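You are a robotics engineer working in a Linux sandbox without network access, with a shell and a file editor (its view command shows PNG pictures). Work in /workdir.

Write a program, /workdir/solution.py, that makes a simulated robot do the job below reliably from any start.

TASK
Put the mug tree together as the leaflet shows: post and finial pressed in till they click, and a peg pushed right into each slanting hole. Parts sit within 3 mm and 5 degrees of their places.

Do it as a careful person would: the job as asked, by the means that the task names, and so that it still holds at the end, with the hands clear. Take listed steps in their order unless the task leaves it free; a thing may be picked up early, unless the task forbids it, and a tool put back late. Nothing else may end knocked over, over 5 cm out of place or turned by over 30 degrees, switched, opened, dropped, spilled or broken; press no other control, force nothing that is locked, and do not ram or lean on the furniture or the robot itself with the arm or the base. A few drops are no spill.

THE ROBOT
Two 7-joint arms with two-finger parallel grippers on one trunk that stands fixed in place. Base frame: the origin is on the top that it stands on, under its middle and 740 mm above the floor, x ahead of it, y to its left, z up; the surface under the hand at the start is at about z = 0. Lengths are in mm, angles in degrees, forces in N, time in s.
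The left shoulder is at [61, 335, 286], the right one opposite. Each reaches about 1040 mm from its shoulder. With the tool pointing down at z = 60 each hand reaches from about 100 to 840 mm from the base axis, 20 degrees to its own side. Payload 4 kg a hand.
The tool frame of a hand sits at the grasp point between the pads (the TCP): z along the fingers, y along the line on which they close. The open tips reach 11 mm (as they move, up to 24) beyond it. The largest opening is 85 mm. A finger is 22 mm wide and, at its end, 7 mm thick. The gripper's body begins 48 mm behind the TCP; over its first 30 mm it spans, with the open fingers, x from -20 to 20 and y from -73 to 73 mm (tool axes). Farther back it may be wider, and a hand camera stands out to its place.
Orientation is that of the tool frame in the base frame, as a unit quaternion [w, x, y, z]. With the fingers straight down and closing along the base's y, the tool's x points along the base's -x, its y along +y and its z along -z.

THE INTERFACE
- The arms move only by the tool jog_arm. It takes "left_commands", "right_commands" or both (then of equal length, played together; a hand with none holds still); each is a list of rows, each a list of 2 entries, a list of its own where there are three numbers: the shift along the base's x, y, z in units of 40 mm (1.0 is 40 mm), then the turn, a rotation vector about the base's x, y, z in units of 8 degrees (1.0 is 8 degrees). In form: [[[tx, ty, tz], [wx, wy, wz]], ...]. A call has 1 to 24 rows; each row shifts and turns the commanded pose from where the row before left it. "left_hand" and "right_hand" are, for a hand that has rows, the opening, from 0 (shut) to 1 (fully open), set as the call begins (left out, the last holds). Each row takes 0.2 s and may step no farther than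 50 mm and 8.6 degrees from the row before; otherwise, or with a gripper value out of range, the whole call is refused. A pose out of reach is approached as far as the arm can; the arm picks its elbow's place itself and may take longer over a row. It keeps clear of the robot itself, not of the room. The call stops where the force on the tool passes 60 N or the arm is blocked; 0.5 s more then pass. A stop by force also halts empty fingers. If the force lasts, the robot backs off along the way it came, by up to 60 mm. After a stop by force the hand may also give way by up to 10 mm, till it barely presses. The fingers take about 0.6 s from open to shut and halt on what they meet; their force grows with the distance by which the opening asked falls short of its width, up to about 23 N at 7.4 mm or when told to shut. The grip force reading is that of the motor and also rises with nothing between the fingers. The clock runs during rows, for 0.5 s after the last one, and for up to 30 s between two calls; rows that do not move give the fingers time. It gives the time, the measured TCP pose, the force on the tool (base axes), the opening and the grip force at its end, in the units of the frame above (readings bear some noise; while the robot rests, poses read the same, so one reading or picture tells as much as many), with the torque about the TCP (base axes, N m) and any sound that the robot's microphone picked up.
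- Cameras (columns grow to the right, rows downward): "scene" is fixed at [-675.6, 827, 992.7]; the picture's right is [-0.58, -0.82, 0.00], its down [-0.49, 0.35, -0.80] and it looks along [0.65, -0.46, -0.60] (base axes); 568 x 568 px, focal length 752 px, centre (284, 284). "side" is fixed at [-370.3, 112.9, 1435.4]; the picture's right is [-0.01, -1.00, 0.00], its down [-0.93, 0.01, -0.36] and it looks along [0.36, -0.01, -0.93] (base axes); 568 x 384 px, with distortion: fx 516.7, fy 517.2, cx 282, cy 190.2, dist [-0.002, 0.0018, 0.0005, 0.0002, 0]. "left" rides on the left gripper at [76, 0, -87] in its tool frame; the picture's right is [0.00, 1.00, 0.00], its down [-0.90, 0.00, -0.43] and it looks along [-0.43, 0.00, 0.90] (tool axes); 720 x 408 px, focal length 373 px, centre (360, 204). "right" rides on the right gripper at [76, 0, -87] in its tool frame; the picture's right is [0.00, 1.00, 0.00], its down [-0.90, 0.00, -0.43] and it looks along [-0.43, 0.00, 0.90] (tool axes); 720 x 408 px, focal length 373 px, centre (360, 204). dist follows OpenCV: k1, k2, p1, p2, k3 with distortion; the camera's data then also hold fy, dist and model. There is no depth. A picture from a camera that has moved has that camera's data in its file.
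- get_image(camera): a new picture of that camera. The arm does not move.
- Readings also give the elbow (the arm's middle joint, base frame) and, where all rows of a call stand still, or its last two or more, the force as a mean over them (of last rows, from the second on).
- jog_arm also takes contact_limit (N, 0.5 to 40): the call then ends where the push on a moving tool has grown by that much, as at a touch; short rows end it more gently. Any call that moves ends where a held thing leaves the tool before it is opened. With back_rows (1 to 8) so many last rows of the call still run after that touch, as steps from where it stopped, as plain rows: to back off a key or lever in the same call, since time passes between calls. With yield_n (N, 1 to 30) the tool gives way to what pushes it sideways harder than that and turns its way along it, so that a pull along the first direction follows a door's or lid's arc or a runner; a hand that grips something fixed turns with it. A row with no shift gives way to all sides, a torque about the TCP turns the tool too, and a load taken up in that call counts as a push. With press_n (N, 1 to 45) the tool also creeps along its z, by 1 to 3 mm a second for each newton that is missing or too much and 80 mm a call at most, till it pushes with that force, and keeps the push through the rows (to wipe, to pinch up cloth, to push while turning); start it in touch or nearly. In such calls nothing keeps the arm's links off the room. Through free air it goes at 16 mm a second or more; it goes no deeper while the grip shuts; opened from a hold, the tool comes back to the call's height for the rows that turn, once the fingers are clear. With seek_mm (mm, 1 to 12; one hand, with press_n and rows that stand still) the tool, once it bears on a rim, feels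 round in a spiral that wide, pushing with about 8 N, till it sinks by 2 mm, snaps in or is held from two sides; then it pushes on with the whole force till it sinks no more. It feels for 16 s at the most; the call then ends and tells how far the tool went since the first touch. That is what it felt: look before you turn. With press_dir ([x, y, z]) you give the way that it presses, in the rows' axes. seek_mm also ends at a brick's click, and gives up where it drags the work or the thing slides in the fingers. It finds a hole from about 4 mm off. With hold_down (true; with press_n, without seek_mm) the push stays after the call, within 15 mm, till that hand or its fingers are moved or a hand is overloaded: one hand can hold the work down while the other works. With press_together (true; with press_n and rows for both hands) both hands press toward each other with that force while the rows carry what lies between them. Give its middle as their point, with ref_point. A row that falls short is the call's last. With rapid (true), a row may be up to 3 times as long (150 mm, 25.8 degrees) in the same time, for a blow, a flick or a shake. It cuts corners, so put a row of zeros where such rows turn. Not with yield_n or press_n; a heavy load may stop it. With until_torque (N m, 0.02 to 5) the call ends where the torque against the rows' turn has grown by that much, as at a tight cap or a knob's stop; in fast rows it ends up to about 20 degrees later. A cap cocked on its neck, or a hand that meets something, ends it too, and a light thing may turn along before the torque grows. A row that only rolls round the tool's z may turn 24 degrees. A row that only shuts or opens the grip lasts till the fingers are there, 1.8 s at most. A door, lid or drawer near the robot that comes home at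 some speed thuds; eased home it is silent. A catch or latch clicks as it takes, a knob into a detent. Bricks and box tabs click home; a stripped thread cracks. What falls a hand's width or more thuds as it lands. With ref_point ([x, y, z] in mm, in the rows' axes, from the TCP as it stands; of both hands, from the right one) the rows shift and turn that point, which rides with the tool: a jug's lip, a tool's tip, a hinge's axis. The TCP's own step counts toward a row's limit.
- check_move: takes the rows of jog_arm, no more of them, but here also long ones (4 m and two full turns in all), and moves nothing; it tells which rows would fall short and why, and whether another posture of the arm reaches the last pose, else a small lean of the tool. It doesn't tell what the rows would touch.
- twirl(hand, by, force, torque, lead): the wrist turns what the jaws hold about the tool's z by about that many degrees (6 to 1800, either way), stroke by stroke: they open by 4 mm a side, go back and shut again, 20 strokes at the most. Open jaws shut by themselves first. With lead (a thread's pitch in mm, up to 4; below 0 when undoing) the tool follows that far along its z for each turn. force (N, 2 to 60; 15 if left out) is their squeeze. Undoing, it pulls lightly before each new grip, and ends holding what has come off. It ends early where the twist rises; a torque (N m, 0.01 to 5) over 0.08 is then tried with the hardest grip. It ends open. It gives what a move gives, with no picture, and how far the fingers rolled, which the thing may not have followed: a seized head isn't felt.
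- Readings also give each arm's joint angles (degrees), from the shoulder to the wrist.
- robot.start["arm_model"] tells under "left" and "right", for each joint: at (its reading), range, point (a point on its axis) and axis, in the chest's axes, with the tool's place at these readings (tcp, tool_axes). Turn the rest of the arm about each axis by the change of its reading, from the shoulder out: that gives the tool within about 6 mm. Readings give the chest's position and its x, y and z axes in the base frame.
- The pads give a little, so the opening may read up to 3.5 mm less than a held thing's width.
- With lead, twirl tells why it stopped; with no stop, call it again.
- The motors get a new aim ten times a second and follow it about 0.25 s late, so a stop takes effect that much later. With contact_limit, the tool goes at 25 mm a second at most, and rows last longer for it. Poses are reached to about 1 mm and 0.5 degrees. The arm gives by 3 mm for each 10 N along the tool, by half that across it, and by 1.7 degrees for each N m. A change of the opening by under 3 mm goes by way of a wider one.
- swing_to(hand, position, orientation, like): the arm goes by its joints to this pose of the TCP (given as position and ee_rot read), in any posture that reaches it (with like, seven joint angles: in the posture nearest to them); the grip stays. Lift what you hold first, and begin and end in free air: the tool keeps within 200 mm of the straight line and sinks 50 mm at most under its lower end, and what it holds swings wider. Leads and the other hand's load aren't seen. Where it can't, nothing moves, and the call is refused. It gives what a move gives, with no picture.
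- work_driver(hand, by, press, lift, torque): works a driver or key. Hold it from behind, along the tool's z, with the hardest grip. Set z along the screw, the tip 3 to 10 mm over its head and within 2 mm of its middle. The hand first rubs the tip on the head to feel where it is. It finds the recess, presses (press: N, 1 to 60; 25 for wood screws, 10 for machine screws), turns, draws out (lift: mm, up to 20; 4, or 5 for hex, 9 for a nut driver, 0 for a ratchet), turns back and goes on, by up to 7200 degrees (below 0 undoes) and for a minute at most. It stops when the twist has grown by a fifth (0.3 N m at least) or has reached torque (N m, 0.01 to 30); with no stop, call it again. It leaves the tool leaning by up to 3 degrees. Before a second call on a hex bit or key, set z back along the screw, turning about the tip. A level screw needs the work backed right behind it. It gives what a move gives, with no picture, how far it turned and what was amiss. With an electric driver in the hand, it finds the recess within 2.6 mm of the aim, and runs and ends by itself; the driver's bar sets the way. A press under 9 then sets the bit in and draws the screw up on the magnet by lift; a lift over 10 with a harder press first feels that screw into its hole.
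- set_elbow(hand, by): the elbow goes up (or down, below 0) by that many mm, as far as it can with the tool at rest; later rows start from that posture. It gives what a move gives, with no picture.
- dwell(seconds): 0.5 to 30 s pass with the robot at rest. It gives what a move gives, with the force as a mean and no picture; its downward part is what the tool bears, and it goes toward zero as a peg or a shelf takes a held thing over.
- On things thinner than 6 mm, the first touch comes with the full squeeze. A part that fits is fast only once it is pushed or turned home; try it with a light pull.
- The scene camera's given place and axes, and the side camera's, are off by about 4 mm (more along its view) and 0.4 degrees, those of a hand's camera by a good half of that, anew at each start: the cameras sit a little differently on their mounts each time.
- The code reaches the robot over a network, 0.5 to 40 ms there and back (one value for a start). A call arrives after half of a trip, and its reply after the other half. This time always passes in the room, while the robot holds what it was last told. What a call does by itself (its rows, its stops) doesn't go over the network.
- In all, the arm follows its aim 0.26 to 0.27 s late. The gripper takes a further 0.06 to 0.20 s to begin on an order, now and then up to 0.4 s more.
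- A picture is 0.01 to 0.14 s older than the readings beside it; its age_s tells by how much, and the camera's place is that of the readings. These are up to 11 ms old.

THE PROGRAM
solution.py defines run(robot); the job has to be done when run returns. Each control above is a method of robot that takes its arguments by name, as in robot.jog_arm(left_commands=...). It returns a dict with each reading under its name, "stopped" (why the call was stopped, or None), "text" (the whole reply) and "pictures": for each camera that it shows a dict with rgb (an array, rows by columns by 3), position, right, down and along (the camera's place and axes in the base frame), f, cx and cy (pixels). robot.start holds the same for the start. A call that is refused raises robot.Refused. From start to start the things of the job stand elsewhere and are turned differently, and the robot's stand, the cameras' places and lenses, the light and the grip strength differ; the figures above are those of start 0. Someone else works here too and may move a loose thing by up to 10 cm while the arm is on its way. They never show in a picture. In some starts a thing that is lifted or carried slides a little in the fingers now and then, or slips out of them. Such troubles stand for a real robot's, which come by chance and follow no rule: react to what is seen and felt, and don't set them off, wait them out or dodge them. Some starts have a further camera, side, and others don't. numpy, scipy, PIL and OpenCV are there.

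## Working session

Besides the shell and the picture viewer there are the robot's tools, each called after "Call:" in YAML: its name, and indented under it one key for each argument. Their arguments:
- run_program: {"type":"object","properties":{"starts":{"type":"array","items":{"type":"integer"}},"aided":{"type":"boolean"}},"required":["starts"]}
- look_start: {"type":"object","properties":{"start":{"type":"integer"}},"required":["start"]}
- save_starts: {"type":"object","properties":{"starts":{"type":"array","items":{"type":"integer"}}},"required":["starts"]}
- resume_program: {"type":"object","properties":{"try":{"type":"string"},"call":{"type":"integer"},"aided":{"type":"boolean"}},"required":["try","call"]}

Start 0 reads:
time_s: 0.0
left_position: [478.3, 505.3, 283.5]
left_ee_rot: [0.0, 0.0, 1.0, 0.0]
left_force: [0.5, -0.4, -0.4]
left_wrist_torque: [-0.01, 0.0, -0.01]
left_opening: 85.4
left_grasp_force: 0.1
left_joint angles: [10.2, 25.9, 50.8, 86.1, -20.3, 77.7, -137.9]
left_elbow: [245.1, 302.9, 662.7]
right_position: [372.4, 55.0, 328.3]
right_ee_rot: [0.0, 0.001, 1.0, 0.001]
right_force: [0.2, 0.6, -0.4]
right_wrist_torque: [-0.02, -0.04, -0.02]
right_opening: 85.2
right_grasp_force: 0.1
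right_joint angles: [52.3, 25.6, 2.7, 69.4, -1.3, 85.0, 130.1]
right_elbow: [177.8, -187.9, 663.2]
chest position: [-0.0, 0.1, 285.8]
chest axes: [[1.0, -0.0002, 0.0], [0.0002, 1.0, 0.0], [0.0, 0.0, 1.0]]
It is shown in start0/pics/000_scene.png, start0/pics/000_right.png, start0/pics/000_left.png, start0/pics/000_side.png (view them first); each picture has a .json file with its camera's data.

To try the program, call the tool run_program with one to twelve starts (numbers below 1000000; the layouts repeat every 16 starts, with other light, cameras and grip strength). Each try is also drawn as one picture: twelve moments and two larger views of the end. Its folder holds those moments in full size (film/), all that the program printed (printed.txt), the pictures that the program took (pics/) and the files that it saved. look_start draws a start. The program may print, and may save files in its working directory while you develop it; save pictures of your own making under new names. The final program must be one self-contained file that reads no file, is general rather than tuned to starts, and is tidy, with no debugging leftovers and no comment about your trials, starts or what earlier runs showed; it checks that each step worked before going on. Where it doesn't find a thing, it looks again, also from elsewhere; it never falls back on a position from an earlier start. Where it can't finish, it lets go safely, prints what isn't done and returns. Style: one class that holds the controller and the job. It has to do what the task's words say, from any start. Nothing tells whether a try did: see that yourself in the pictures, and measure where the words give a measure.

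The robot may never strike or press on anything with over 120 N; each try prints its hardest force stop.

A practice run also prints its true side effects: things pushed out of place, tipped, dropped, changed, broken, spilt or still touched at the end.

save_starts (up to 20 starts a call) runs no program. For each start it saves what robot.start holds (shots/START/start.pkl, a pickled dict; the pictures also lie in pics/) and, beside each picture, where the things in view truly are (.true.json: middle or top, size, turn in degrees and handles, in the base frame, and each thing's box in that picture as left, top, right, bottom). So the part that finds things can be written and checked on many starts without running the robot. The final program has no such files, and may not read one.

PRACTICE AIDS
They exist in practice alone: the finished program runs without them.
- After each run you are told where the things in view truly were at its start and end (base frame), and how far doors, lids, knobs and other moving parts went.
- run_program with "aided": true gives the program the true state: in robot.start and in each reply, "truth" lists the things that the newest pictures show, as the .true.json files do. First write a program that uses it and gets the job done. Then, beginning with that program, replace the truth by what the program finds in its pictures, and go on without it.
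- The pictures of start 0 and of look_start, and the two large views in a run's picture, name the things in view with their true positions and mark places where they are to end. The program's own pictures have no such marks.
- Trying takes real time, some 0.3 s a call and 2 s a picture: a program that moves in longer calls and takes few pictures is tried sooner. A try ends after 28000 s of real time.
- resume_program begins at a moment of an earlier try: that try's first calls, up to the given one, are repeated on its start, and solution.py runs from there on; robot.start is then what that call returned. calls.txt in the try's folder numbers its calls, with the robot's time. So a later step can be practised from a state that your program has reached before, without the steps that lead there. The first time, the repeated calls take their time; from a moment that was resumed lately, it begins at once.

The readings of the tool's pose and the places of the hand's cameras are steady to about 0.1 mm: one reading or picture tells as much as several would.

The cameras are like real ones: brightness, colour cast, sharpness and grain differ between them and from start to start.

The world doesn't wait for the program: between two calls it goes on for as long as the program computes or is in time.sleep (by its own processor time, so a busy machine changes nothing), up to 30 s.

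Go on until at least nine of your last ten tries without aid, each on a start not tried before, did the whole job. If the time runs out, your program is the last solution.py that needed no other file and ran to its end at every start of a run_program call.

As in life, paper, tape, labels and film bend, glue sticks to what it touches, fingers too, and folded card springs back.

```bash
cd /workdir; ls -laR . | head -50; cat start0/pics/*.json; nproc; free -g; python3 -c "import cv2, scipy, numpy; print(cv2.__version__, scipy.__version__, numpy.__version__)"
```

```text
.:
total 16
drwxr-xr-x  4 agent agent 4096 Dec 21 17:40 .
drwxr-xr-x 22 root  root  4096 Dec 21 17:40 ..
drwxr-xr-x  2 agent agent 4096 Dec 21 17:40 pics
drwxr-xr-x  3 agent agent 4096 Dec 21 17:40 start0

./pics:
total 8
drwxr-xr-x 2 agent agent 4096 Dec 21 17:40 .
drwxr-xr-x 4 agent agent 4096 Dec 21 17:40 ..

./start0:
total 12
drwxr-xr-x 3 agent agent 4096 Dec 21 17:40 .
drwxr-xr-x 4 agent agent 4096 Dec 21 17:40 ..
drwxr-xr-x 2 agent agent 4096 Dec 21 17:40 pics

./start0/pics:
total 1432
drwxr-xr-x 2 agent agent   4096 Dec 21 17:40 .
drwxr-xr-x 3 agent agent   4096 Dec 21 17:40 ..
-rw-r--r-- 1 agent agent    193 Jan  1  1970 000_left.json
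-rw-r--r-- 1 agent agent 344829 Jan  1  1970 000_left.png
-rw-r--r-- 1 agent agent    192 Jan  1  1970 000_right.json
-rw-r--r-- 1 agent agent 351163 Jan  1  1970 000_right.png
-rw-r--r-- 1 agent agent    196 Jan  1  1970 000_scene.json
-rw-r--r-- 1 agent agent 437900 Jan  1  1970 000_scene.png
-rw-r--r-- 1 agent agent    274 Jan  1  1970 000_side.json
-rw-r--r-- 1 agent agent 302968 Jan  1  1970 000_side.png
{"position": [402.3, 506.0, 369.9], "right": [0.0012, 1.0, -0.001], "down": [0.9027, -0.0006, 0.4303], "along": [0.4303, -0.0015, -0.9027], "f": 372.9, "cx": 360.0, "cy": 204.0, "age_s": 0.031}{"position": [296.7, 55.6, 415.5], "right": [0.0013, 1.0, 0.0002], "down": [0.9032, -0.0013, 0.4293], "along": [0.4293, -0.0003, -0.9032], "f": 372.9, "cx": 360.0, "cy": 204.0, "age_s": 0.046}{"position": [-675.6, 827.0, 992.7], "right": [-0.5757, -0.8177, 0.0], "down": [-0.4908, 0.3456, -0.7998], "along": [0.654, -0.4605, -0.6002], "f": 752.5, "cx": 284.0, "cy": 284.0, "age_s": 0.027}{"position": [-370.3, 112.9, 1435.4], "right": [-0.0148, -0.9999, 0.0], "down": [-0.931, 0.0138, -0.3647], "along": [0.3647, -0.0054, -0.9311], "f": 516.7, "cx": 282.0, "cy": 190.2, "fy": 517.2, "dist": [-0.002, 0.0018, 0.0005, 0.0002, 0], "model": "radial", "age_s": 0.031}2
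               total        used        free      shared  buff/cache   available
Mem:               3           0           3           0           0           3
Swap:              0           0           0
4.12.0 1.16.1 2.3.5
```

View /workdir/start0/pics/000_scene.png

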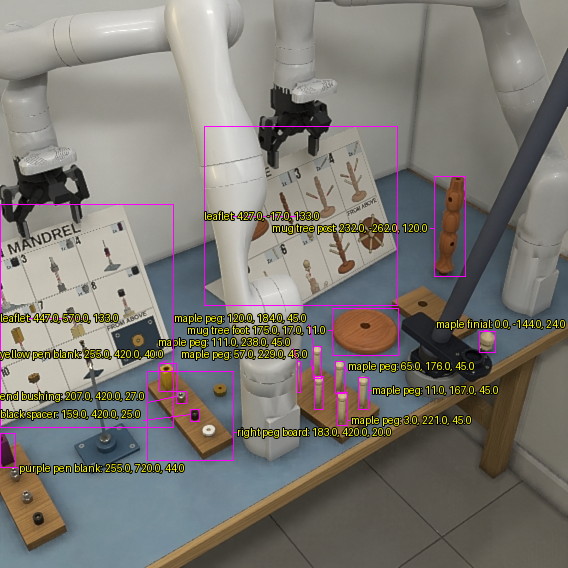

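View /workdir/start0/pics/000_right.png

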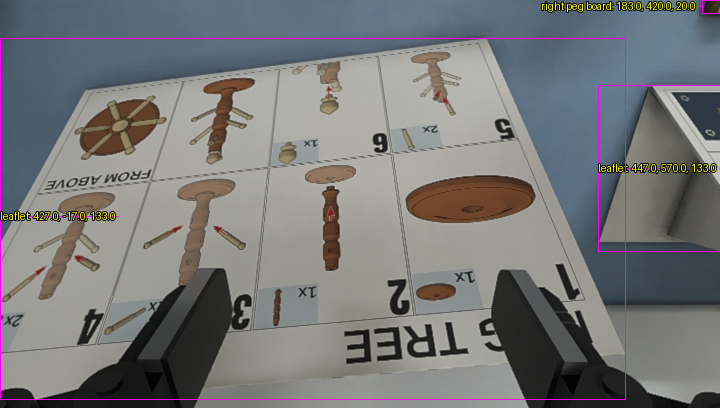

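View /workdir/start0/pics/000_left.png

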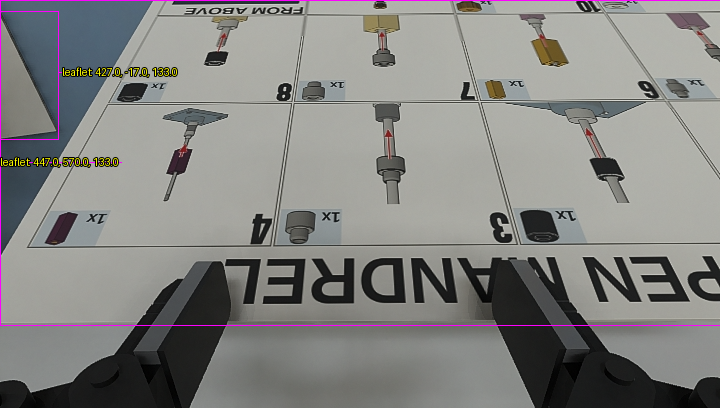

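View /workdir/start0/pics/000_side.png

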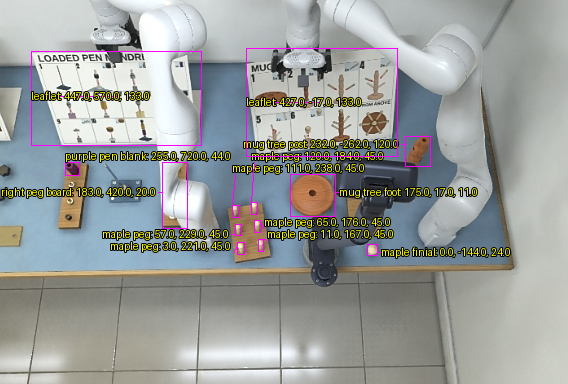

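Call:
save_starts:
  starts: [0,1,2,3,4,5,6,7,8,9,10,11,12,13,14,15]

```text
shots/0: start.pkl, pics/000_scene.true.json, pics/000_right.true.json, pics/000_left.true.json, pics/000_side.true.json
shots/1: start.pkl, pics/000_scene.true.json, pics/000_right.true.json, pics/000_left.true.json, pics/000_side.true.json
shots/2: start.pkl, pics/000_scene.true.json, pics/000_right.true.json, pics/000_left.true.json, pics/000_side.true.json
shots/3: start.pkl, pics/000_scene.true.json, pics/000_right.true.json, pics/000_left.true.json, pics/000_side.true.json
shots/4: start.pkl, pics/000_scene.true.json, pics/000_right.true.json, pics/000_left.true.json, pics/000_side.true.json
shots/5: start.pkl, pics/000_scene.true.json, pics/000_right.true.json, pics/000_left.true.json, pics/000_side.true.json
shots/6: start.pkl, pics/000_scene.true.json, pics/000_right.true.json, pics/000_left.true.json, pics/000_side.true.json
shots/7: start.pkl, pics/000_scene.true.json, pics/000_right.true.json, pics/000_left.true.json, pics/000_side.true.json
shots/8: start.pkl, pics/000_scene.true.json, pics/000_right.true.json, pics/000_left.true.json, pics/000_side.true.json
shots/9: start.pkl, pics/000_scene.true.json, pics/000_right.true.json, pics/000_left.true.json, pics/000_side.true.json
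shots/10: start.pkl, pics/000_scene.true.json, pics/000_right.true.json, pics/000_left.true.json, pics/000_side.true.json
shots/11: start.pkl, pics/000_scene.true.json, pics/000_right.true.json, pics/000_left.true.json, pics/000_side.true.json
shots/12: start.pkl, pics/000_scene.true.json, pics/000_right.true.json, pics/000_left.true.json, pics/000_side.true.json
shots/13: start.pkl, pics/000_scene.true.json, pics/000_right.true.json, pics/000_left.true.json, pics/000_side.true.json
shots/14: start.pkl, pics/000_scene.true.json, pics/000_right.true.json, pics/000_left.true.json, pics/000_side.true.json
shots/15: start.pkl, pics/000_scene.true.json, pics/000_right.true.json, pics/000_left.true.json, pics/000_side.true.json
```

```bash
cd /workdir; ls shots/0 shots/0/pics shots/1/pics shots/2/pics; cat shots/0/pics/000_scene.true.json; echo; python3 -c "
import pickle
d=pickle.load(open('shots/0/start.pkl','rb'))
for k,v in d.items():
    if k=='pictures':
        for c,p in v.items(): print(c,{a:(b if a!='rgb' else b.shape) for a,b in p.items()})
    else: print(k,repr(v))
"
```

```text
shots/0:
pics
start.pkl

shots/0/pics:
000_left.json
000_left.png
000_left.true.json
000_right.json
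000_right.png
000_right.true.json
000_scene.json
000_scene.png
000_scene.true.json
000_side.json
000_side.png
000_side.true.json

shots/1/pics:
000_left.json
000_left.png
000_left.true.json
000_right.json
000_right.png
000_right.true.json
000_scene.json
000_scene.png
000_scene.true.json
000_side.json
000_side.png
000_side.true.json

shots/2/pics:
000_left.json
000_left.png
000_left.true.json
000_right.json
000_right.png
000_right.true.json
000_scene.json
000_scene.png
000_scene.true.json
000_side.json
000_side.png
000_side.true.json
{"time_s": 0.0, "things": [{"name": "mug tree foot", "centre": [175.0, 17.0, 11.0], "size": [132.0, 132.0, 22.0], "yaw": 95.0, "tilt": 0, "foot_top_z": [0.0, 22.0], "box": [332, 308, 398, 355]}, {"name": "maple peg", "centre": [3.0, 221.0, 45.0], "size": [16.0, 16.0, 89.0], "yaw": -81.0, "tilt": 0, "foot_top_z": [0.0, 89.0], "box": [337, 392, 347, 425]}, {"name": "maple peg", "centre": [11.0, 167.0, 45.0], "size": [16.0, 16.0, 89.0], "yaw": -81.0, "tilt": 0, "foot_top_z": [0.0, 89.0], "box": [358, 377, 368, 409]}, {"name": "maple peg", "centre": [57.0, 229.0, 45.0], "size": [16.0, 16.0, 89.0], "yaw": -81.0, "tilt": 0, "foot_top_z": [0.0, 89.0], "box": [314, 376, 323, 409]}, {"name": "maple peg", "centre": [65.0, 176.0, 45.0], "size": [16.0, 16.0, 89.0], "yaw": -81.0, "tilt": 0, "foot_top_z": [0.0, 89.0], "box": [335, 361, 344, 393]}, {"name": "maple peg", "centre": [111.0, 238.0, 45.0], "size": [16.0, 16.0, 89.0], "yaw": -81.0, "tilt": 0, "foot_top_z": [0.0, 89.0], "box": [297, 361, 300, 392]}, {"name": "maple peg", "centre": [120.0, 184.0, 45.0], "size": [16.0, 16.0, 89.0], "yaw": -81.0, "tilt": 0, "foot_top_z": [0.0, 89.0], "box": [313, 346, 321, 378]}, {"name": "mug tree post", "centre": [232.0, -262.0, 120.0], "size": [44.0, 44.0, 240.0],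 "yaw": 161.0, "tilt": 0, "foot_top_z": [0.0, 240.0], "box": [434, 176, 465, 276]}, {"name": "maple finial", "centre": [0.0, -144.0, 24.0], "size": [28.0, 28.0, 47.0], "yaw": -46.0, "tilt": 0, "foot_top_z": [0.0, 47.0], "box": [479, 331, 495, 352]}, {"name": "leaflet", "centre": [447.0, 570.0, 133.0], "size": [420.0, 193.0, 265.0], "yaw": -90.0, "tilt": 0, "foot_top_z": [0.0, 265.0], "box": [0, 204, 173, 427]}, {"name": "leaflet", "centre": [427.0, -17.0, 133.0], "size": [420.0, 193.0, 265.0], "yaw": -83.0, "tilt": 0, "foot_top_z": [0.0, 265.0], "box": [204, 126, 397, 305]}, {"name": "yellow pen blank", "centre": [255.0, 420.0, 40.0], "size": [20.0, 20.0, 44.0], "yaw": -90.0, "tilt": 0, "foot_top_z": [18.0, 62.0], "box": [159, 363, 176, 391]}, {"name": "end bushing", "centre": [207.0, 420.0, 27.0], "size": [16.0, 16.0, 18.0], "yaw": -90.0, "tilt": 180, "foot_top_z": [18.0, 36.0], "box": [176, 391, 186, 403]}, {"name": "purple pen blank", "centre": [255.0, 720.0, 44.0], "size": [20.0, 20.0, 52.0], "yaw": -90.0, "tilt": 0, "foot_top_z": [18.0, 70.0], "box": [0, 433, 15, 467]}, {"name": "right peg board", "centre": [183.0, 420.0, 20.0], "size": [60.0, 200.0, 40.0], "yaw": -90.0, "tilt": 0, "foot_top_z": [0.0, 40.0], "box": [147, 371, 233, 460]}, {"name": "black spacer", "centre": [159.0, 420.0, 25.0], "size": [15.0, 15.0, 14.0], "yaw": -90.0, "tilt": 0, "foot_top_z": [18.0, 32.0], "box": [190, 409, 199, 421]}]}
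stopped None
text 'time_s: 0.0\nleft_position: [478.3, 505.3, 283.5]\nleft_ee_rot: [0.0, 0.0, 1.0, 0.0]\nleft_force: [0.5, -0.4, -0.4]\nleft_wrist_torque: [-0.01, 0.0, -0.01]\nleft_opening: 85.4\nleft_grasp_force: 0.1\nleft_joint angles: [10.2, 25.9, 50.8, 86.1, -20.3, 77.7, -137.9]\nleft_elbow: [245.1, 302.9, 662.7]\nright_position: [372.4, 55.0, 328.3]\nright_ee_rot: [0.0, 0.001, 1.0, 0.001]\nright_force: [0.2, 0.6, -0.4]\nright_wrist_torque: [-0.02, -0.04, -0.02]\nright_opening: 85.2\nright_grasp_force: 0.1\nright_joint angles: [52.3, 25.6, 2.7, 69.4, -1.3, 85.0, 130.1]\nright_elbow: [177.8, -187.9, 663.2]\nchest position: [-0.0, 0.1, 285.8]\nchest axes: [[1.0, -0.0002, 0.0], [0.0002, 1.0, 0.0], [0.0, 0.0, 1.0]]'
time_s 0.0
left_position [478.3, 505.3, 283.5]
left_ee_rot [0.0, 0.0, 1.0, 0.0]
left_force [0.5, -0.4, -0.4]
left_wrist_torque [-0.01, 0.0, -0.01]
left_opening 85.4
left_grasp_force 0.1
left_joint angles [10.2, 25.9, 50.8, 86.1, -20.3, 77.7, -137.9]
left_elbow [245.1, 302.9, 662.7]
right_position [372.4, 55.0, 328.3]
right_ee_rot [0.0, 0.001, 1.0, 0.001]
right_force [0.2, 0.6, -0.4]
right_wrist_torque [-0.02, -0.04, -0.02]
right_opening 85.2
right_grasp_force 0.1
right_joint angles [52.3, 25.6, 2.7, 69.4, -1.3, 85.0, 130.1]
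right_elbow [177.8, -187.9, 663.2]
chest position [-0.0, 0.1, 285.8]
chest axes [[1.0, -0.0002, 0.0], [0.0002, 1.0, 0.0], [0.0, 0.0, 1.0]]
scene {'position': array([-675.6,  827. ,  992.7]), 'right': array([-0.5757, -0.8177,  0.    ]), 'down': array([-0.4908,  0.3456, -0.7998]), 'along': array([ 0.654 , -0.4605, -0.6002]), 'f': 752.5, 'cx': 284.0, 'cy': 284.0, 'age_s': 0.027, 'rgb': (568, 568, 3)}
right {'position': array([296.7,  55.6, 415.5]), 'right': array([1.3e-03, 1.0e+00, 2.0e-04]), 'down': array([ 0.9032, -0.0013,  0.4293]), 'along': array([ 4.293e-01, -3.000e-04, -9.032e-01]), 'f': 372.9, 'cx': 360.0, 'cy': 204.0, 'age_s': 0.046, 'rgb': (408, 720, 3)}
left {'position': array([402.3, 506. , 369.9]), 'right': array([ 0.0012,  1.    , -0.001 ]), 'down': array([ 9.027e-01, -6.000e-04,  4.303e-01]), 'along': array([ 0.4303, -0.0015, -0.9027]), 'f': 372.9, 'cx': 360.0, 'cy': 204.0, 'age_s': 0.031, 'rgb': (408, 720, 3)}
side {'position': array([-370.3,  112.9, 1435.4]), 'right': array([-0.0148, -0.9999,  0.    ]), 'down': array([-0.931 ,  0.0138, -0.3647]), 'along': array([ 0.3647, -0.0054, -0.9311]), 'f': 516.7, 'cx': 282.0, 'cy': 190.2, 'fy': 517.2, 'dist': array([-0.002 ,  0.0018,  0.0005,  0.0002,  0.    ]), 'model': 'radial', 'age_s': 0.031, 'rgb': (384, 568, 3)}
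arm_model {'left': {'at': [10.22, 25.87, 50.84, 86.08, -20.26, 77.66, -137.86], 'range': [[-175.0, 175.0], [-126.0, 126.0], [-175.0, 175.0], [2.0, 145.0], [-175.0, 175.0], [-117.0, 117.0], [-175.0, 175.0]], 'point': [[60.0, 330.0, -128.3], [61.0, 335.3, 0.0], [152.4, 325.3, 189.3], [246.4, 304.2, 376.5], [401.1, 436.1, 329.9], [478.0, 505.3, 307.3], [478.1, 505.3, 139.8]], 'axis': [[0.0, 0.0, -1.0], [0.1775, 0.9841, 0.0], [0.4293, -0.0774, 0.8998], [-0.5745, 0.7454, 0.3383], [0.7246, 0.6553, -0.2133], [-0.6707, 0.7417, -0.0001], [0.0004, 0.0003, -1.0]], 'slides': [False, False, False, False, False, False, False], 'tcp': [478.2, 505.3, -2.2], 'tool_axes': [[-1.0, 0.0003, -0.0004], [0.0003, 1.0, 0.0003], [0.0004, 0.0003, -1.0]]}, 'right': {'at': [52.33, 25.63, 2.67, 69.37, -1.25, 84.98, 130.14], 'range': [[-175.0, 175.0], [-126.0, 126.0], [-175.0, 175.0], [2.0, 145.0], [-175.0, 175.0], [-117.0, 117.0], [-175.0, 175.0]], 'point': [[60.0, -330.0, -128.3], [64.3, -333.3, 0.0], [124.9, -265.1, 189.7], [175.6, -189.0, 379.3], [304.7, -26.3, 361.1], [372.7, 54.5, 351.9], [372.4, 54.9, 184.4]], 'axis': [[0.0, 0.0, 1.0], [-0.7916, 0.6111, 0.0], [-0.2643, -0.3424, -0.9016], [-0.765, 0.6437, -0.0202], [-0.6427, -0.7612, 0.0868], [-0.764, 0.6453, 0.0016], [0.0008, -0.0015, 1.0]], 'slides': [False, False, False, False, False, False, False], 'tcp': [372.3, 55.1, 42.4], 'tool_axes': [[-1.0, 0.0008, 0.0008], [0.0008, 1.0, 0.0015], [-0.0008, 0.0015, -1.0]]}}
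```

```bash
cd /workdir; mkdir -p v; cat > t1.py <<'E'
import json,glob,pickle,numpy as np
from PIL import Image
for s in range(16):
    seen={}
    for f in sorted(glob.glob(f'shots/{s}/pics/*.true.json')):
        for t in json.load(open(f))['things']:
            seen[(t['name'],tuple(t['centre']))]=t
    d=pickle.load(open(f'shots/{s}/start.pkl','rb'))
    print('---',s,list(d['pictures']),d['left_position'],d['right_position'],d['pictures']['scene']['position'],d['chest position'],d['arm_model']['left']['point'][0],d['arm_model']['right']['point'][0])
    for (n,c),t in sorted(seen.items()):
        if 'mug' in n or 'maple' in n or n=='leaflet': print('  ',n,c,t['size'],t['yaw'],t['tilt'],{k:v for k,v in t.items() if k not in('name','centre','size','yaw','tilt','box','foot_top_z')})
    print('   other:',[(n,c[:2]) for (n,c),t in sorted(seen.items()) if not('mug' in n or 'maple' in n or n=='leaflet')])
for k in range(4):
    im=Image.new('RGB',(568*2,568*2))
    for i in range(4):
        d=pickle.load(open(f'shots/{k*4+i}/start.pkl','rb'))
        im.paste(Image.fromarray(d['pictures']['scene']['rgb']),(568*(i%2),568*(i//2)))
    im.save(f'v/sc{k}.png')
E
python3 t1.py
```

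```text
--- 0 ['scene', 'right', 'left', 'side'] [478.3, 505.3, 283.5] [372.4, 55.0, 328.3] [-675.6  827.   992.7] [-0.0, 0.1, 285.8] [60.0, 330.0, -128.3] [60.0, -330.0, -128.3]
   leaflet (427.0, -17.0, 133.0) [420.0, 193.0, 265.0] -83.0 0 {}
   leaflet (447.0, 570.0, 133.0) [420.0, 193.0, 265.0] -90.0 0 {}
   maple finial (0.0, -144.0, 24.0) [28.0, 28.0, 47.0] -46.0 0 {}
   maple peg (3.0, 221.0, 45.0) [16.0, 16.0, 89.0] -81.0 0 {}
   maple peg (11.0, 167.0, 45.0) [16.0, 16.0, 89.0] -81.0 0 {}
   maple peg (57.0, 229.0, 45.0) [16.0, 16.0, 89.0] -81.0 0 {}
   maple peg (65.0, 176.0, 45.0) [16.0, 16.0, 89.0] -81.0 0 {}
   maple peg (111.0, 238.0, 45.0) [16.0, 16.0, 89.0] -81.0 0 {}
   maple peg (120.0, 184.0, 45.0) [16.0, 16.0, 89.0] -81.0 0 {}
   mug tree foot (175.0, 17.0, 11.0) [132.0, 132.0, 22.0] 95.0 0 {}
   mug tree post (232.0, -262.0, 120.0) [44.0, 44.0, 240.0] 161.0 0 {}
   other: [('black spacer', (159.0, 420.0)), ('end bushing', (207.0, 420.0)), ('purple pen blank', (255.0, 720.0)), ('right peg board', (183.0, 420.0)), ('yellow pen blank', (255.0, 420.0))]
--- 1 ['scene', 'right', 'left', 'side'] [465.3, 420.5, 267.0] [456.0, -58.9, 251.1] [-421.3  562.9  792.4] [-0.2, -0.1, 285.8] [60.0, 330.0, -128.3] [60.0, -330.0, -128.3]
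   leaflet (446.0, -40.0, 133.0) [420.0, 193.0, 265.0] -84.0 0 {}
   leaflet (447.0, 570.0, 133.0) [420.0, 193.0, 265.0] -90.0 0 {}
   maple finial (17.0, -127.0, 32.0) [28.0, 28.0, 47.0] -86.0 0 {}
   maple peg (-2.0, 160.0, 45.0) [16.0, 16.0, 89.0] -80.0 0 {}
   maple peg (7.0, 107.0, 45.0) [16.0, 16.0, 89.0] -80.0 0 {}
   maple peg (52.0, 170.0, 45.0) [16.0, 16.0, 89.0] -80.0 0 {}
   maple peg (61.0, 117.0, 45.0) [16.0, 16.0, 89.0] -80.0 0 {}
   maple peg (106.0, 179.0, 45.0) [16.0, 16.0, 89.0] -80.0 0 {}
   maple peg (115.0, 126.0, 45.0) [16.0, 16.0, 89.0] -80.0 0 {}
   mug tree foot (238.0, 18.0, 11.0) [132.0, 132.0, 22.0] 88.0 0 {}
   mug tree post (249.0, -107.0, 120.0) [44.0, 44.0, 240.0] 127.0 0 {}
   other: [('black spacer', (159.0, 420.0)), ('end bushing', (207.0, 420.0)), ('knurled mandrel nut', (198.0, 345.0)), ('right peg board', (183.0, 420.0)), ('yellow pen blank', (255.0, 420.0))]
--- 2 ['scene', 'right', 'left', 'side'] [441.9, 482.7, 351.1] [375.0, 30.8, 248.4] [419.5 744.1 829.8] [0.1, 0.1, 285.9] [60.0, 330.0, -128.3] [60.0, -330.0, -128.3]
   leaflet (447.0, 570.0, 133.0) [420.0, 193.0, 265.0] -90.0 0 {}
   leaflet (491.0, 38.0, 133.0) [420.0, 193.0, 265.0] -79.0 0 {}
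   maple finial (33.0, -187.0, 32.0) [28.0, 28.0, 47.0] -64.0 0 {}
   maple peg (150.0, 230.0, 45.0) [16.0, 16.0, 89.0] -98.0 0 {}
   maple peg (158.0, 284.0, 45.0) [16.0, 16.0, 89.0] -98.0 0 {}
   maple peg (205.0, 223.0, 45.0) [16.0, 16.0, 89.0] -98.0 0 {}
   maple peg (212.0, 276.0, 45.0) [16.0, 16.0, 89.0] -98.0 0 {}
   maple peg (259.0, 215.0, 45.0) [16.0, 16.0, 89.0] -98.0 0 {}
   maple peg (267.0, 268.0, 45.0) [16.0, 16.0, 89.0] -98.0 0 {}
   mug tree foot (172.0, 40.0, 11.0) [132.0, 132.0, 22.0] -71.0 0 {}
   mug tree post (269.0, -228.0, 120.0) [44.0, 44.0, 240.0] -71.0 0 {}
   other: [('dowel board', (208.0, 249.0)), ('end bushing', (207.0, 420.0)), ('knurled mandrel nut', (198.0, 345.0)), ('purple pen blank', (255.0, 720.0)), ('yellow pen blank', (255.0, 420.0))]
--- 3 ['scene', 'right', 'left', 'side'] [462.5, 508.1, 278.5] [457.5, -44.6, 245.6] [-273.5 -362.2  748.4] [-0.1, 0.0, 285.7] [60.0, 330.0, -128.3] [60.0, -330.0, -128.3]
   leaflet (447.0, 570.0, 133.0) [420.0, 193.0, 265.0] -90.0 0 {}
   leaflet (471.0, 119.0, 133.0) [420.0, 193.0, 265.0] -96.0 0 {}
   maple finial (124.0, -179.0, 32.0) [28.0, 28.0, 47.0] -68.0 0 {}
   maple peg (179.0, 243.0, 45.0) [16.0, 16.0, 89.0] -84.0 0 {}
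   maple peg (184.0, 189.0, 45.0) [16.0, 16.0, 89.0] -84.0 0 {}
   maple peg (234.0, 249.0, 45.0) [16.0, 16.0, 89.0] -84.0 0 {}
   maple peg (239.0, 195.0, 45.0) [16.0, 16.0, 89.0] -84.0 0 {}
   maple peg (288.0, 254.0, 45.0) [16.0, 16.0, 89.0] -84.0 0 {}
   maple peg (294.0, 201.0, 45.0) [16.0, 16.0, 89.0] -84.0 0 {}
   mug tree foot (202.0, 56.0, 11.0) [132.0, 132.0, 22.0] 14.0 0 {}
   mug tree post (350.0, 48.0, 20.0) [44.0, 44.0, 240.0] 175.0 91 {}
   other: [('black spacer', (159.0, 420.0)), ('end bushing', (207.0, 420.0)), ('post board', (165.0, -163.0)), ('right peg board', (183.0, 420.0)), ('yellow pen blank', (255.0, 420.0))]
--- 4 ['scene', 'right', 'left', 'side'] [432.9, 329.0, 293.0] [456.3, -57.3, 278.7] [-223.8  444.2  839.1] [-0.0, 0.1, 285.9] [60.0, 330.0, -128.3] [60.0, -330.0, -128.3]
   leaflet (447.0, 570.0, 133.0) [420.0, 193.0, 265.0] -90.0 0 {}
   leaflet (470.0, 116.0, 133.0) [420.0, 193.0, 265.0] -83.0 0 {}
   maple finial (68.0, -145.0, 32.0) [28.0, 28.0, 47.0] -113.0 0 {}
   maple peg (113.0, 161.0, 45.0) [16.0, 16.0, 89.0] -101.0 0 {}
   maple peg (124.0, 214.0, 45.0) [16.0, 16.0, 89.0] -101.0 0 {}
   maple peg (167.0, 150.0, 45.0) [16.0, 16.0, 89.0] -101.0 0 {}
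   maple peg (178.0, 203.0, 45.0) [16.0, 16.0, 89.0] -101.0 0 {}
   maple peg (221.0, 139.0, 45.0) [16.0, 16.0, 89.0] -101.0 0 {}
   maple peg (232.0, 192.0, 45.0) [16.0, 16.0, 89.0] -101.0 0 {}
   mug tree foot (189.0, 7.0, 11.0) [132.0, 132.0, 22.0] 172.0 0 {}
   mug tree post (263.0, -209.0, 120.0) [44.0, 44.0, 240.0] 148.0 0 {}
   other: [('black spacer', (159.0, 420.0)), ('end bushing', (207.0, 420.0)), ('knurled mandrel nut', (198.0, 345.0)), ('right peg board', (183.0, 420.0)), ('yellow pen blank', (255.0, 420.0))]
--- 5 ['scene', 'right', 'left', 'side'] [440.7, 379.6, 305.6] [454.7, -68.9, 243.9] [-276.6 -315.5  885. ] [-0.1, 0.1, 286.0] [60.0, 330.0, -128.3] [60.0, -330.0, -128.3]
   leaflet (447.0, 570.0, 133.0) [420.0, 193.0, 265.0] -90.0 0 {}
   leaflet (457.0, 58.0, 133.0) [420.0, 193.0, 265.0] -93.0 0 {}
   maple finial (194.0, -158.0, 32.0) [28.0, 28.0, 47.0] -80.0 0 {}
   maple peg (-3.0, 163.0, 45.0) [16.0, 16.0, 89.0] -81.0 0 {}
   maple peg (5.0, 109.0, 45.0) [16.0, 16.0, 89.0] -81.0 0 {}
   maple peg (51.0, 171.0, 45.0) [16.0, 16.0, 89.0] -81.0 0 {}
   maple peg (60.0, 118.0, 45.0) [16.0, 16.0, 89.0] -81.0 0 {}
   maple peg (106.0, 179.0, 45.0) [16.0, 16.0, 89.0] -81.0 0 {}
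   maple peg (114.0, 126.0, 45.0) [16.0, 16.0, 89.0] -81.0 0 {}
   mug tree foot (245.0, 37.0, 11.0) [132.0, 132.0, 22.0] 96.0 0 {}
   mug tree post (159.0, 18.0, 20.0) [44.0, 44.0, 240.0] 0.0 91 {}
   other: [('end bushing', (207.0, 420.0)), ('knurled mandrel nut', (198.0, 345.0)), ('post board', (238.0, -149.0)), ('right peg board', (183.0, 420.0)), ('yellow pen blank', (255.0, 420.0))]
--- 6 ['scene', 'right', 'left', 'side'] [447.5, 471.9, 283.1] [374.5, 35.8, 314.7] [437.2 704.5 825.2] [0.1, 0.0, 285.8] [60.0, 330.0, -128.3] [60.0, -330.0, -128.3]
   leaflet (447.0, 570.0, 133.0) [420.0, 193.0, 265.0] -90.0 0 {}
   leaflet (465.0, 43.0, 133.0) [420.0, 193.0, 265.0] -86.0 0 {}
   maple finial (0.0, -238.0, 24.0) [28.0, 28.0, 47.0] 141.0 0 {}
   maple peg (158.0, 198.0, 45.0) [16.0, 16.0, 89.0] -90.0 0 {}
   maple peg (158.0, 252.0, 45.0) [16.0, 16.0, 89.0] -90.0 0 {}
   maple peg (213.0, 198.0, 45.0) [16.0, 16.0, 89.0] -90.0 0 {}
   maple peg (213.0, 252.0, 45.0) [16.0, 16.0, 89.0] -90.0 0 {}
   maple peg (268.0, 198.0, 45.0) [16.0, 16.0, 89.0] -90.0 0 {}
   maple peg (268.0, 252.0, 45.0) [16.0, 16.0, 89.0] -90.0 0 {}
   mug tree foot (162.0, 46.0, 11.0) [132.0, 132.0, 22.0] -166.0 0 {}
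   mug tree post (133.0, -224.0, 120.0) [44.0, 44.0, 240.0] -23.0 0 {}
   other: [('black spacer', (159.0, 420.0)), ('end bushing', (207.0, 420.0)), ('knurled mandrel nut', (198.0, 345.0)), ('right peg board', (183.0, 420.0)), ('yellow pen blank', (255.0, 420.0))]
--- 7 ['scene', 'right', 'left', 'side'] [442.2, 446.7, 307.7] [374.3, -37.2, 342.2] [263.3 845.  701.4] [0.0, -0.0, 285.7] [60.0, 330.0, -128.3] [60.0, -330.0, -128.3]
   leaflet (447.0, 570.0, 133.0) [420.0, 193.0, 265.0] -90.0 0 {}
   leaflet (472.0, -40.0, 133.0) [420.0, 193.0, 265.0] -81.0 0 {}
   maple finial (181.0, -219.0, 24.0) [28.0, 28.0, 47.0] 99.0 0 {}
   maple peg (127.0, 193.0, 45.0) [16.0, 16.0, 89.0] -107.0 0 {}
   maple peg (143.0, 245.0, 45.0) [16.0, 16.0, 89.0] -107.0 0 {}
   maple peg (180.0, 178.0, 45.0) [16.0, 16.0, 89.0] -107.0 0 {}
   maple peg (195.0, 230.0, 45.0) [16.0, 16.0, 89.0] -107.0 0 {}
   maple peg (233.0, 162.0, 45.0) [16.0, 16.0, 89.0] -107.0 0 {}
   maple peg (248.0, 214.0, 45.0) [16.0, 16.0, 89.0] -107.0 0 {}
   mug tree foot (223.0, 22.0, 11.0) [132.0, 132.0, 22.0] 92.0 0 {}
   mug tree post (239.0, -106.0, 120.0) [44.0, 44.0, 240.0] -92.0 0 {}
   other: [('black spacer', (159.0, 420.0)), ('end bushing', (207.0, 420.0)), ('knurled mandrel nut', (198.0, 345.0)), ('right peg board', (183.0, 420.0)), ('yellow pen blank', (255.0, 420.0))]
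--- 8 ['scene', 'right', 'left', 'side'] [525.1, 439.9, 311.5] [376.1, 3.5, 316.4] [453.2 641.1 913.7] [-0.1, 0.1, 286.0] [60.0, 330.0, -128.3] [60.0, -330.0, -128.3]
   leaflet (438.0, 23.0, 133.0) [420.0, 193.0, 265.0] -91.0 0 {}
   leaflet (447.0, 570.0, 133.0) [420.0, 193.0, 265.0] -90.0 0 {}
   maple finial (82.0, -226.0, 24.0) [28.0, 28.0, 47.0] -148.0 0 {}
   maple peg (86.0, 206.0, 45.0) [16.0, 16.0, 89.0] -79.0 0 {}
   maple peg (96.0, 153.0, 45.0) [16.0, 16.0, 89.0] -79.0 0 {}
   maple peg (140.0, 216.0, 45.0) [16.0, 16.0, 89.0] -79.0 0 {}
   maple peg (150.0, 163.0, 45.0) [16.0, 16.0, 89.0] -79.0 0 {}
   maple peg (194.0, 226.0, 45.0) [16.0, 16.0, 89.0] -79.0 0 {}
   maple peg (204.0, 173.0, 45.0) [16.0, 16.0, 89.0] -79.0 0 {}
   mug tree foot (161.0, 31.0, 11.0) [132.0, 132.0, 22.0] 0.0 0 {}
   mug tree post (151.0, -205.0, 120.0) [44.0, 44.0, 240.0] -62.0 0 {}
   other: [('dowel board', (145.0, 190.0)), ('end bushing', (207.0, 420.0)), ('post board', (128.0, -130.0)), ('yellow pen blank', (255.0, 420.0))]
--- 9 ['scene', 'right', 'left', 'side'] [406.8, 477.3, 279.7] [375.4, 24.8, 247.5] [526.9 480.7 915.8] [-0.0, -0.2, 285.9] [60.0, 330.0, -128.3] [60.0, -330.0, -128.3]
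   leaflet (391.0, 107.0, 133.0) [420.0, 193.0, 265.0] -90.0 0 {}
   leaflet (447.0, 570.0, 133.0) [420.0, 193.0, 265.0] -90.0 0 {}
   maple finial (-1.0, -151.0, 24.0) [28.0, 28.0, 47.0] 111.0 0 {}
   maple peg (12.0, 218.0, 45.0) [16.0, 16.0, 89.0] -86.0 0 {}
   maple peg (14.0, 164.0, 45.0) [16.0, 16.0, 89.0] -92.0 0 {}
   maple peg (67.0, 220.0, 45.0) [16.0, 16.0, 89.0] -83.0 0 {}
   maple peg (69.0, 166.0, 45.0) [16.0, 16.0, 89.0] -94.0 0 {}
   maple peg (122.0, 222.0, 45.0) [16.0, 16.0, 89.0] -102.0 0 {}
   maple peg (124.0, 168.0, 45.0) [16.0, 16.0, 89.0] -89.0 0 {}
   mug tree foot (128.0, 35.0, 11.0) [132.0, 132.0, 22.0] -91.0 0 {}
   mug tree post (274.0, 66.0, 21.0) [44.0, 44.0, 240.0] 2.0 91 {}
   other: [('knurled mandrel nut', (198.0, 345.0)), ('nylon washer', (111.0, 420.0)), ('post board', (151.0, -132.0)), ('purple pen blank', (255.0, 720.0)), ('right peg board', (183.0, 420.0))]
--- 10 ['scene', 'right', 'left', 'side'] [482.0, 401.1, 291.8] [374.1, -39.4, 319.8] [249.2 753.6 791.2] [0.0, 0.1, 285.7] [60.0, 330.0, -128.3] [60.0, -330.0, -128.3]
   leaflet (447.0, 570.0, 133.0) [420.0, 193.0, 265.0] -90.0 0 {}
   leaflet (489.0, 68.0, 133.0) [420.0, 193.0, 265.0] -101.0 0 {}
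   maple finial (134.0, -267.0, 24.0) [28.0, 28.0, 47.0] -9.0 0 {}
   maple peg (99.0, 217.0, 45.0) [16.0, 16.0, 89.0] -88.0 0 {}
   maple peg (100.0, 163.0, 45.0) [16.0, 16.0, 89.0] -88.0 0 {}
   maple peg (154.0, 218.0, 45.0) [16.0, 16.0, 89.0] -88.0 0 {}
   maple peg (155.0, 164.0, 45.0) [16.0, 16.0, 89.0] -88.0 0 {}
   maple peg (209.0, 220.0, 45.0) [16.0, 16.0, 89.0] -88.0 0 {}
   maple peg (210.0, 166.0, 45.0) [16.0, 16.0, 89.0] -88.0 0 {}
   mug tree foot (254.0, 19.0, 11.0) [132.0, 132.0, 22.0] -17.0 0 {}
   mug tree post (303.0, -148.0, 120.0) [44.0, 44.0, 240.0] -96.0 0 {}
   other: [('end bushing', (207.0, 420.0)), ('knurled mandrel nut', (198.0, 345.0)), ('post board', (128.0, -130.0)), ('right peg board', (183.0, 420.0)), ('yellow pen blank', (255.0, 420.0))]
--- 11 ['scene', 'right', 'left', 'side'] [472.5, 585.6, 286.5] [451.7, 86.5, 274.4] [-95.6   7.1 805.9] [0.0, -0.1, 285.8] [60.0, 330.0, -128.3] [60.0, -330.0, -128.3]
   leaflet (447.0, 570.0, 133.0) [420.0, 193.0, 265.0] -90.0 0 {}
   leaflet (472.0, 75.0, 133.0) [420.0, 193.0, 265.0] -84.0 0 {}
   maple finial (59.0, -107.0, 32.0) [28.0, 28.0, 47.0] -87.0 0 {}
   maple peg (42.0, 227.0, 45.0) [16.0, 16.0, 89.0] -83.0 0 {}
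   maple peg (48.0, 174.0, 45.0) [16.0, 16.0, 89.0] -83.0 0 {}
   maple peg (96.0, 234.0, 45.0) [16.0, 16.0, 89.0] -83.0 0 {}
   maple peg (103.0, 180.0, 45.0) [16.0, 16.0, 89.0] -83.0 0 {}
   maple peg (151.0, 240.0, 45.0) [16.0, 16.0, 89.0] -83.0 0 {}
   maple peg (157.0, 186.0, 45.0) [16.0, 16.0, 89.0] -83.0 0 {}
   mug tree foot (144.0, 45.0, 11.0) [132.0, 132.0, 22.0] 95.0 0 {}
   mug tree post (278.0, -48.0, 120.0) [44.0, 44.0, 240.0] 140.0 0 {}
   other: [('knurled mandrel nut', (198.0, 345.0)), ('left peg board', (183.0, 720.0)), ('purple pen blank', (255.0, 720.0)), ('right peg board', (183.0, 420.0)), ('yellow pen blank', (255.0, 420.0))]
--- 12 ['scene', 'right', 'left', 'side'] [357.6, 289.2, 343.1] [375.6, 22.3, 335.7] [-101.7 -410.1  768.7] [0.2, 0.0, 285.8] [60.0, 330.0, -128.3] [60.0, -330.0, -128.3]
   leaflet (447.0, 570.0, 133.0) [420.0, 193.0, 265.0] -90.0 0 {}
   leaflet (495.0, 57.0, 133.0) [420.0, 193.0, 265.0] -94.0 0 {}
   maple finial (26.0, -145.0, 32.0) [28.0, 28.0, 47.0] -97.0 0 {}
   maple peg (169.0, 222.0, 45.0) [16.0, 16.0, 89.0] -82.0 0 {}
   maple peg (176.0, 169.0, 45.0) [16.0, 16.0, 89.0] -82.0 0 {}
   maple peg (223.0, 230.0, 45.0) [16.0, 16.0, 89.0] -82.0 0 {}
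   maple peg (231.0, 176.0, 45.0) [16.0, 16.0, 89.0] -82.0 0 {}
   maple peg (277.0, 238.0, 45.0) [16.0, 16.0, 89.0] -82.0 0 {}
   maple peg (285.0, 184.0, 45.0) [16.0, 16.0, 89.0] -82.0 0 {}
   mug tree foot (206.0, 32.0, 11.0) [132.0, 132.0, 22.0] -108.0 0 {}
   mug tree post (256.0, -152.0, 120.0) [44.0, 44.0, 240.0] -147.0 0 {}
   other: [('black spacer', (159.0, 420.0)), ('dowel board', (227.0, 203.0)), ('end bushing', (207.0, 420.0)), ('knurled mandrel nut', (198.0, 345.0)), ('yellow pen blank', (255.0, 420.0))]
--- 13 ['scene', 'right', 'left', 'side'] [429.9, 487.6, 285.5] [372.2, 55.8, 248.4] [-243.7 -141.4  907.1] [0.0, 0.0, 285.8] [60.0, 330.0, -128.3] [60.0, -330.0, -128.3]
   leaflet (447.0, 570.0, 133.0) [420.0, 193.0, 265.0] -90.0 0 {}
   leaflet (473.0, 60.0, 133.0) [420.0, 193.0, 265.0] -100.0 0 {}
   maple finial (54.0, -138.0, 32.0) [28.0, 28.0, 47.0] -97.0 0 {}
   maple peg (164.0, 233.0, 45.0) [16.0, 16.0, 89.0] -111.0 0 {}
   maple peg (183.0, 283.0, 45.0) [16.0, 16.0, 89.0] -111.0 0 {}
   maple peg (215.0, 213.0, 45.0) [16.0, 16.0, 89.0] -111.0 0 {}
   maple peg (234.0, 264.0, 45.0) [16.0, 16.0, 89.0] -111.0 0 {}
   maple peg (266.0, 194.0, 45.0) [16.0, 16.0, 89.0] -111.0 0 {}
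   maple peg (286.0, 244.0, 45.0) [16.0, 16.0, 89.0] -111.0 0 {}
   mug tree foot (171.0, 25.0, 11.0) [132.0, 132.0, 22.0] 51.0 0 {}
   mug tree post (278.0, -158.0, 120.0) [44.0, 44.0, 240.0] -16.0 0 {}
   other: [('black spacer', (159.0, 420.0)), ('dowel board', (225.0, 238.0)), ('end bushing', (207.0, 420.0)), ('right peg board', (183.0, 420.0)), ('yellow pen blank', (255.0, 420.0))]
--- 14 ['scene', 'right', 'left', 'side'] [414.0, 470.8, 303.6] [376.0, 14.6, 267.2] [203.3 893.  655.3] [0.1, -0.0, 285.9] [60.0, 330.0, -128.3] [60.0, -330.0, -128.3]
   leaflet (397.0, 570.0, 133.0) [420.0, 193.0, 265.0] -90.0 0 {}
   leaflet (442.0, 64.0, 133.0) [420.0, 193.0, 265.0] -94.0 0 {}
   maple finial (103.0, -166.0, 32.0) [28.0, 28.0, 47.0] -93.0 0 {}
   maple peg (132.0, 209.0, 45.0) [16.0, 16.0, 89.0] -94.0 0 {}
   maple peg (136.0, 263.0, 45.0) [16.0, 16.0, 89.0] -94.0 0 {}
   maple peg (187.0, 205.0, 45.0) [16.0, 16.0, 89.0] -94.0 0 {}
   maple peg (191.0, 259.0, 45.0) [16.0, 16.0, 89.0] -94.0 0 {}
   maple peg (241.0, 201.0, 45.0) [16.0, 16.0, 89.0] -94.0 0 {}
   maple peg (245.0, 255.0, 45.0) [16.0, 16.0, 89.0] -94.0 0 {}
   mug tree foot (158.0, 12.0, 11.0) [132.0, 132.0, 22.0] 73.0 0 {}
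   mug tree post (183.0, -170.0, 122.0) [44.0, 44.0, 240.0] -93.0 0 {}
   other: [('dowel board', (189.0, 232.0)), ('end bushing', (157.0, 420.0)), ('post board', (148.0, -168.0)), ('right peg board', (133.0, 420.0)), ('yellow pen blank', (205.0, 420.0))]
--- 15 ['scene', 'right', 'left', 'side'] [376.1, -11.4, 272.9] [462.7, -593.2, 286.7] [  51.1 -927.7  891.5] [-0.1, -0.0, 285.6] [60.0, 330.0, -128.3] [60.0, -330.0, -128.3]
   leaflet (447.0, 70.0, 133.0) [420.0, 193.0, 265.0] -90.0 0 {}
   leaflet (449.0, -496.0, 133.0) [420.0, 193.0, 265.0] -80.0 0 {}
   maple finial (114.0, -778.0, 24.0) [28.0, 28.0, 47.0] -180.0 0 {}
   maple peg (148.0, -241.0, 45.0) [16.0, 16.0, 89.0] -78.0 0 {}
   maple peg (159.0, -293.0, 45.0) [16.0, 16.0, 89.0] -78.0 0 {}
   maple peg (201.0, -229.0, 45.0) [16.0, 16.0, 89.0] -78.0 0 {}
   maple peg (213.0, -282.0, 45.0) [16.0, 16.0, 89.0] -78.0 0 {}
   maple peg (255.0, -218.0, 45.0) [16.0, 16.0, 89.0] -78.0 0 {}
   maple peg (267.0, -270.0, 45.0) [16.0, 16.0, 89.0] -78.0 0 {}
   mug tree foot (205.0, -441.0, 11.0) [132.0, 132.0, 22.0] -22.0 0 {}
   mug tree post (214.0, -722.0, 120.0) [44.0, 44.0, 240.0] 105.0 0 {}
   other: [('black spacer', (159.0, -80.0)), ('end bushing', (207.0, -80.0)), ('knurled mandrel nut', (198.0, -155.0)), ('right peg board', (183.0, -80.0)), ('yellow pen blank', (255.0, -80.0))]
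```

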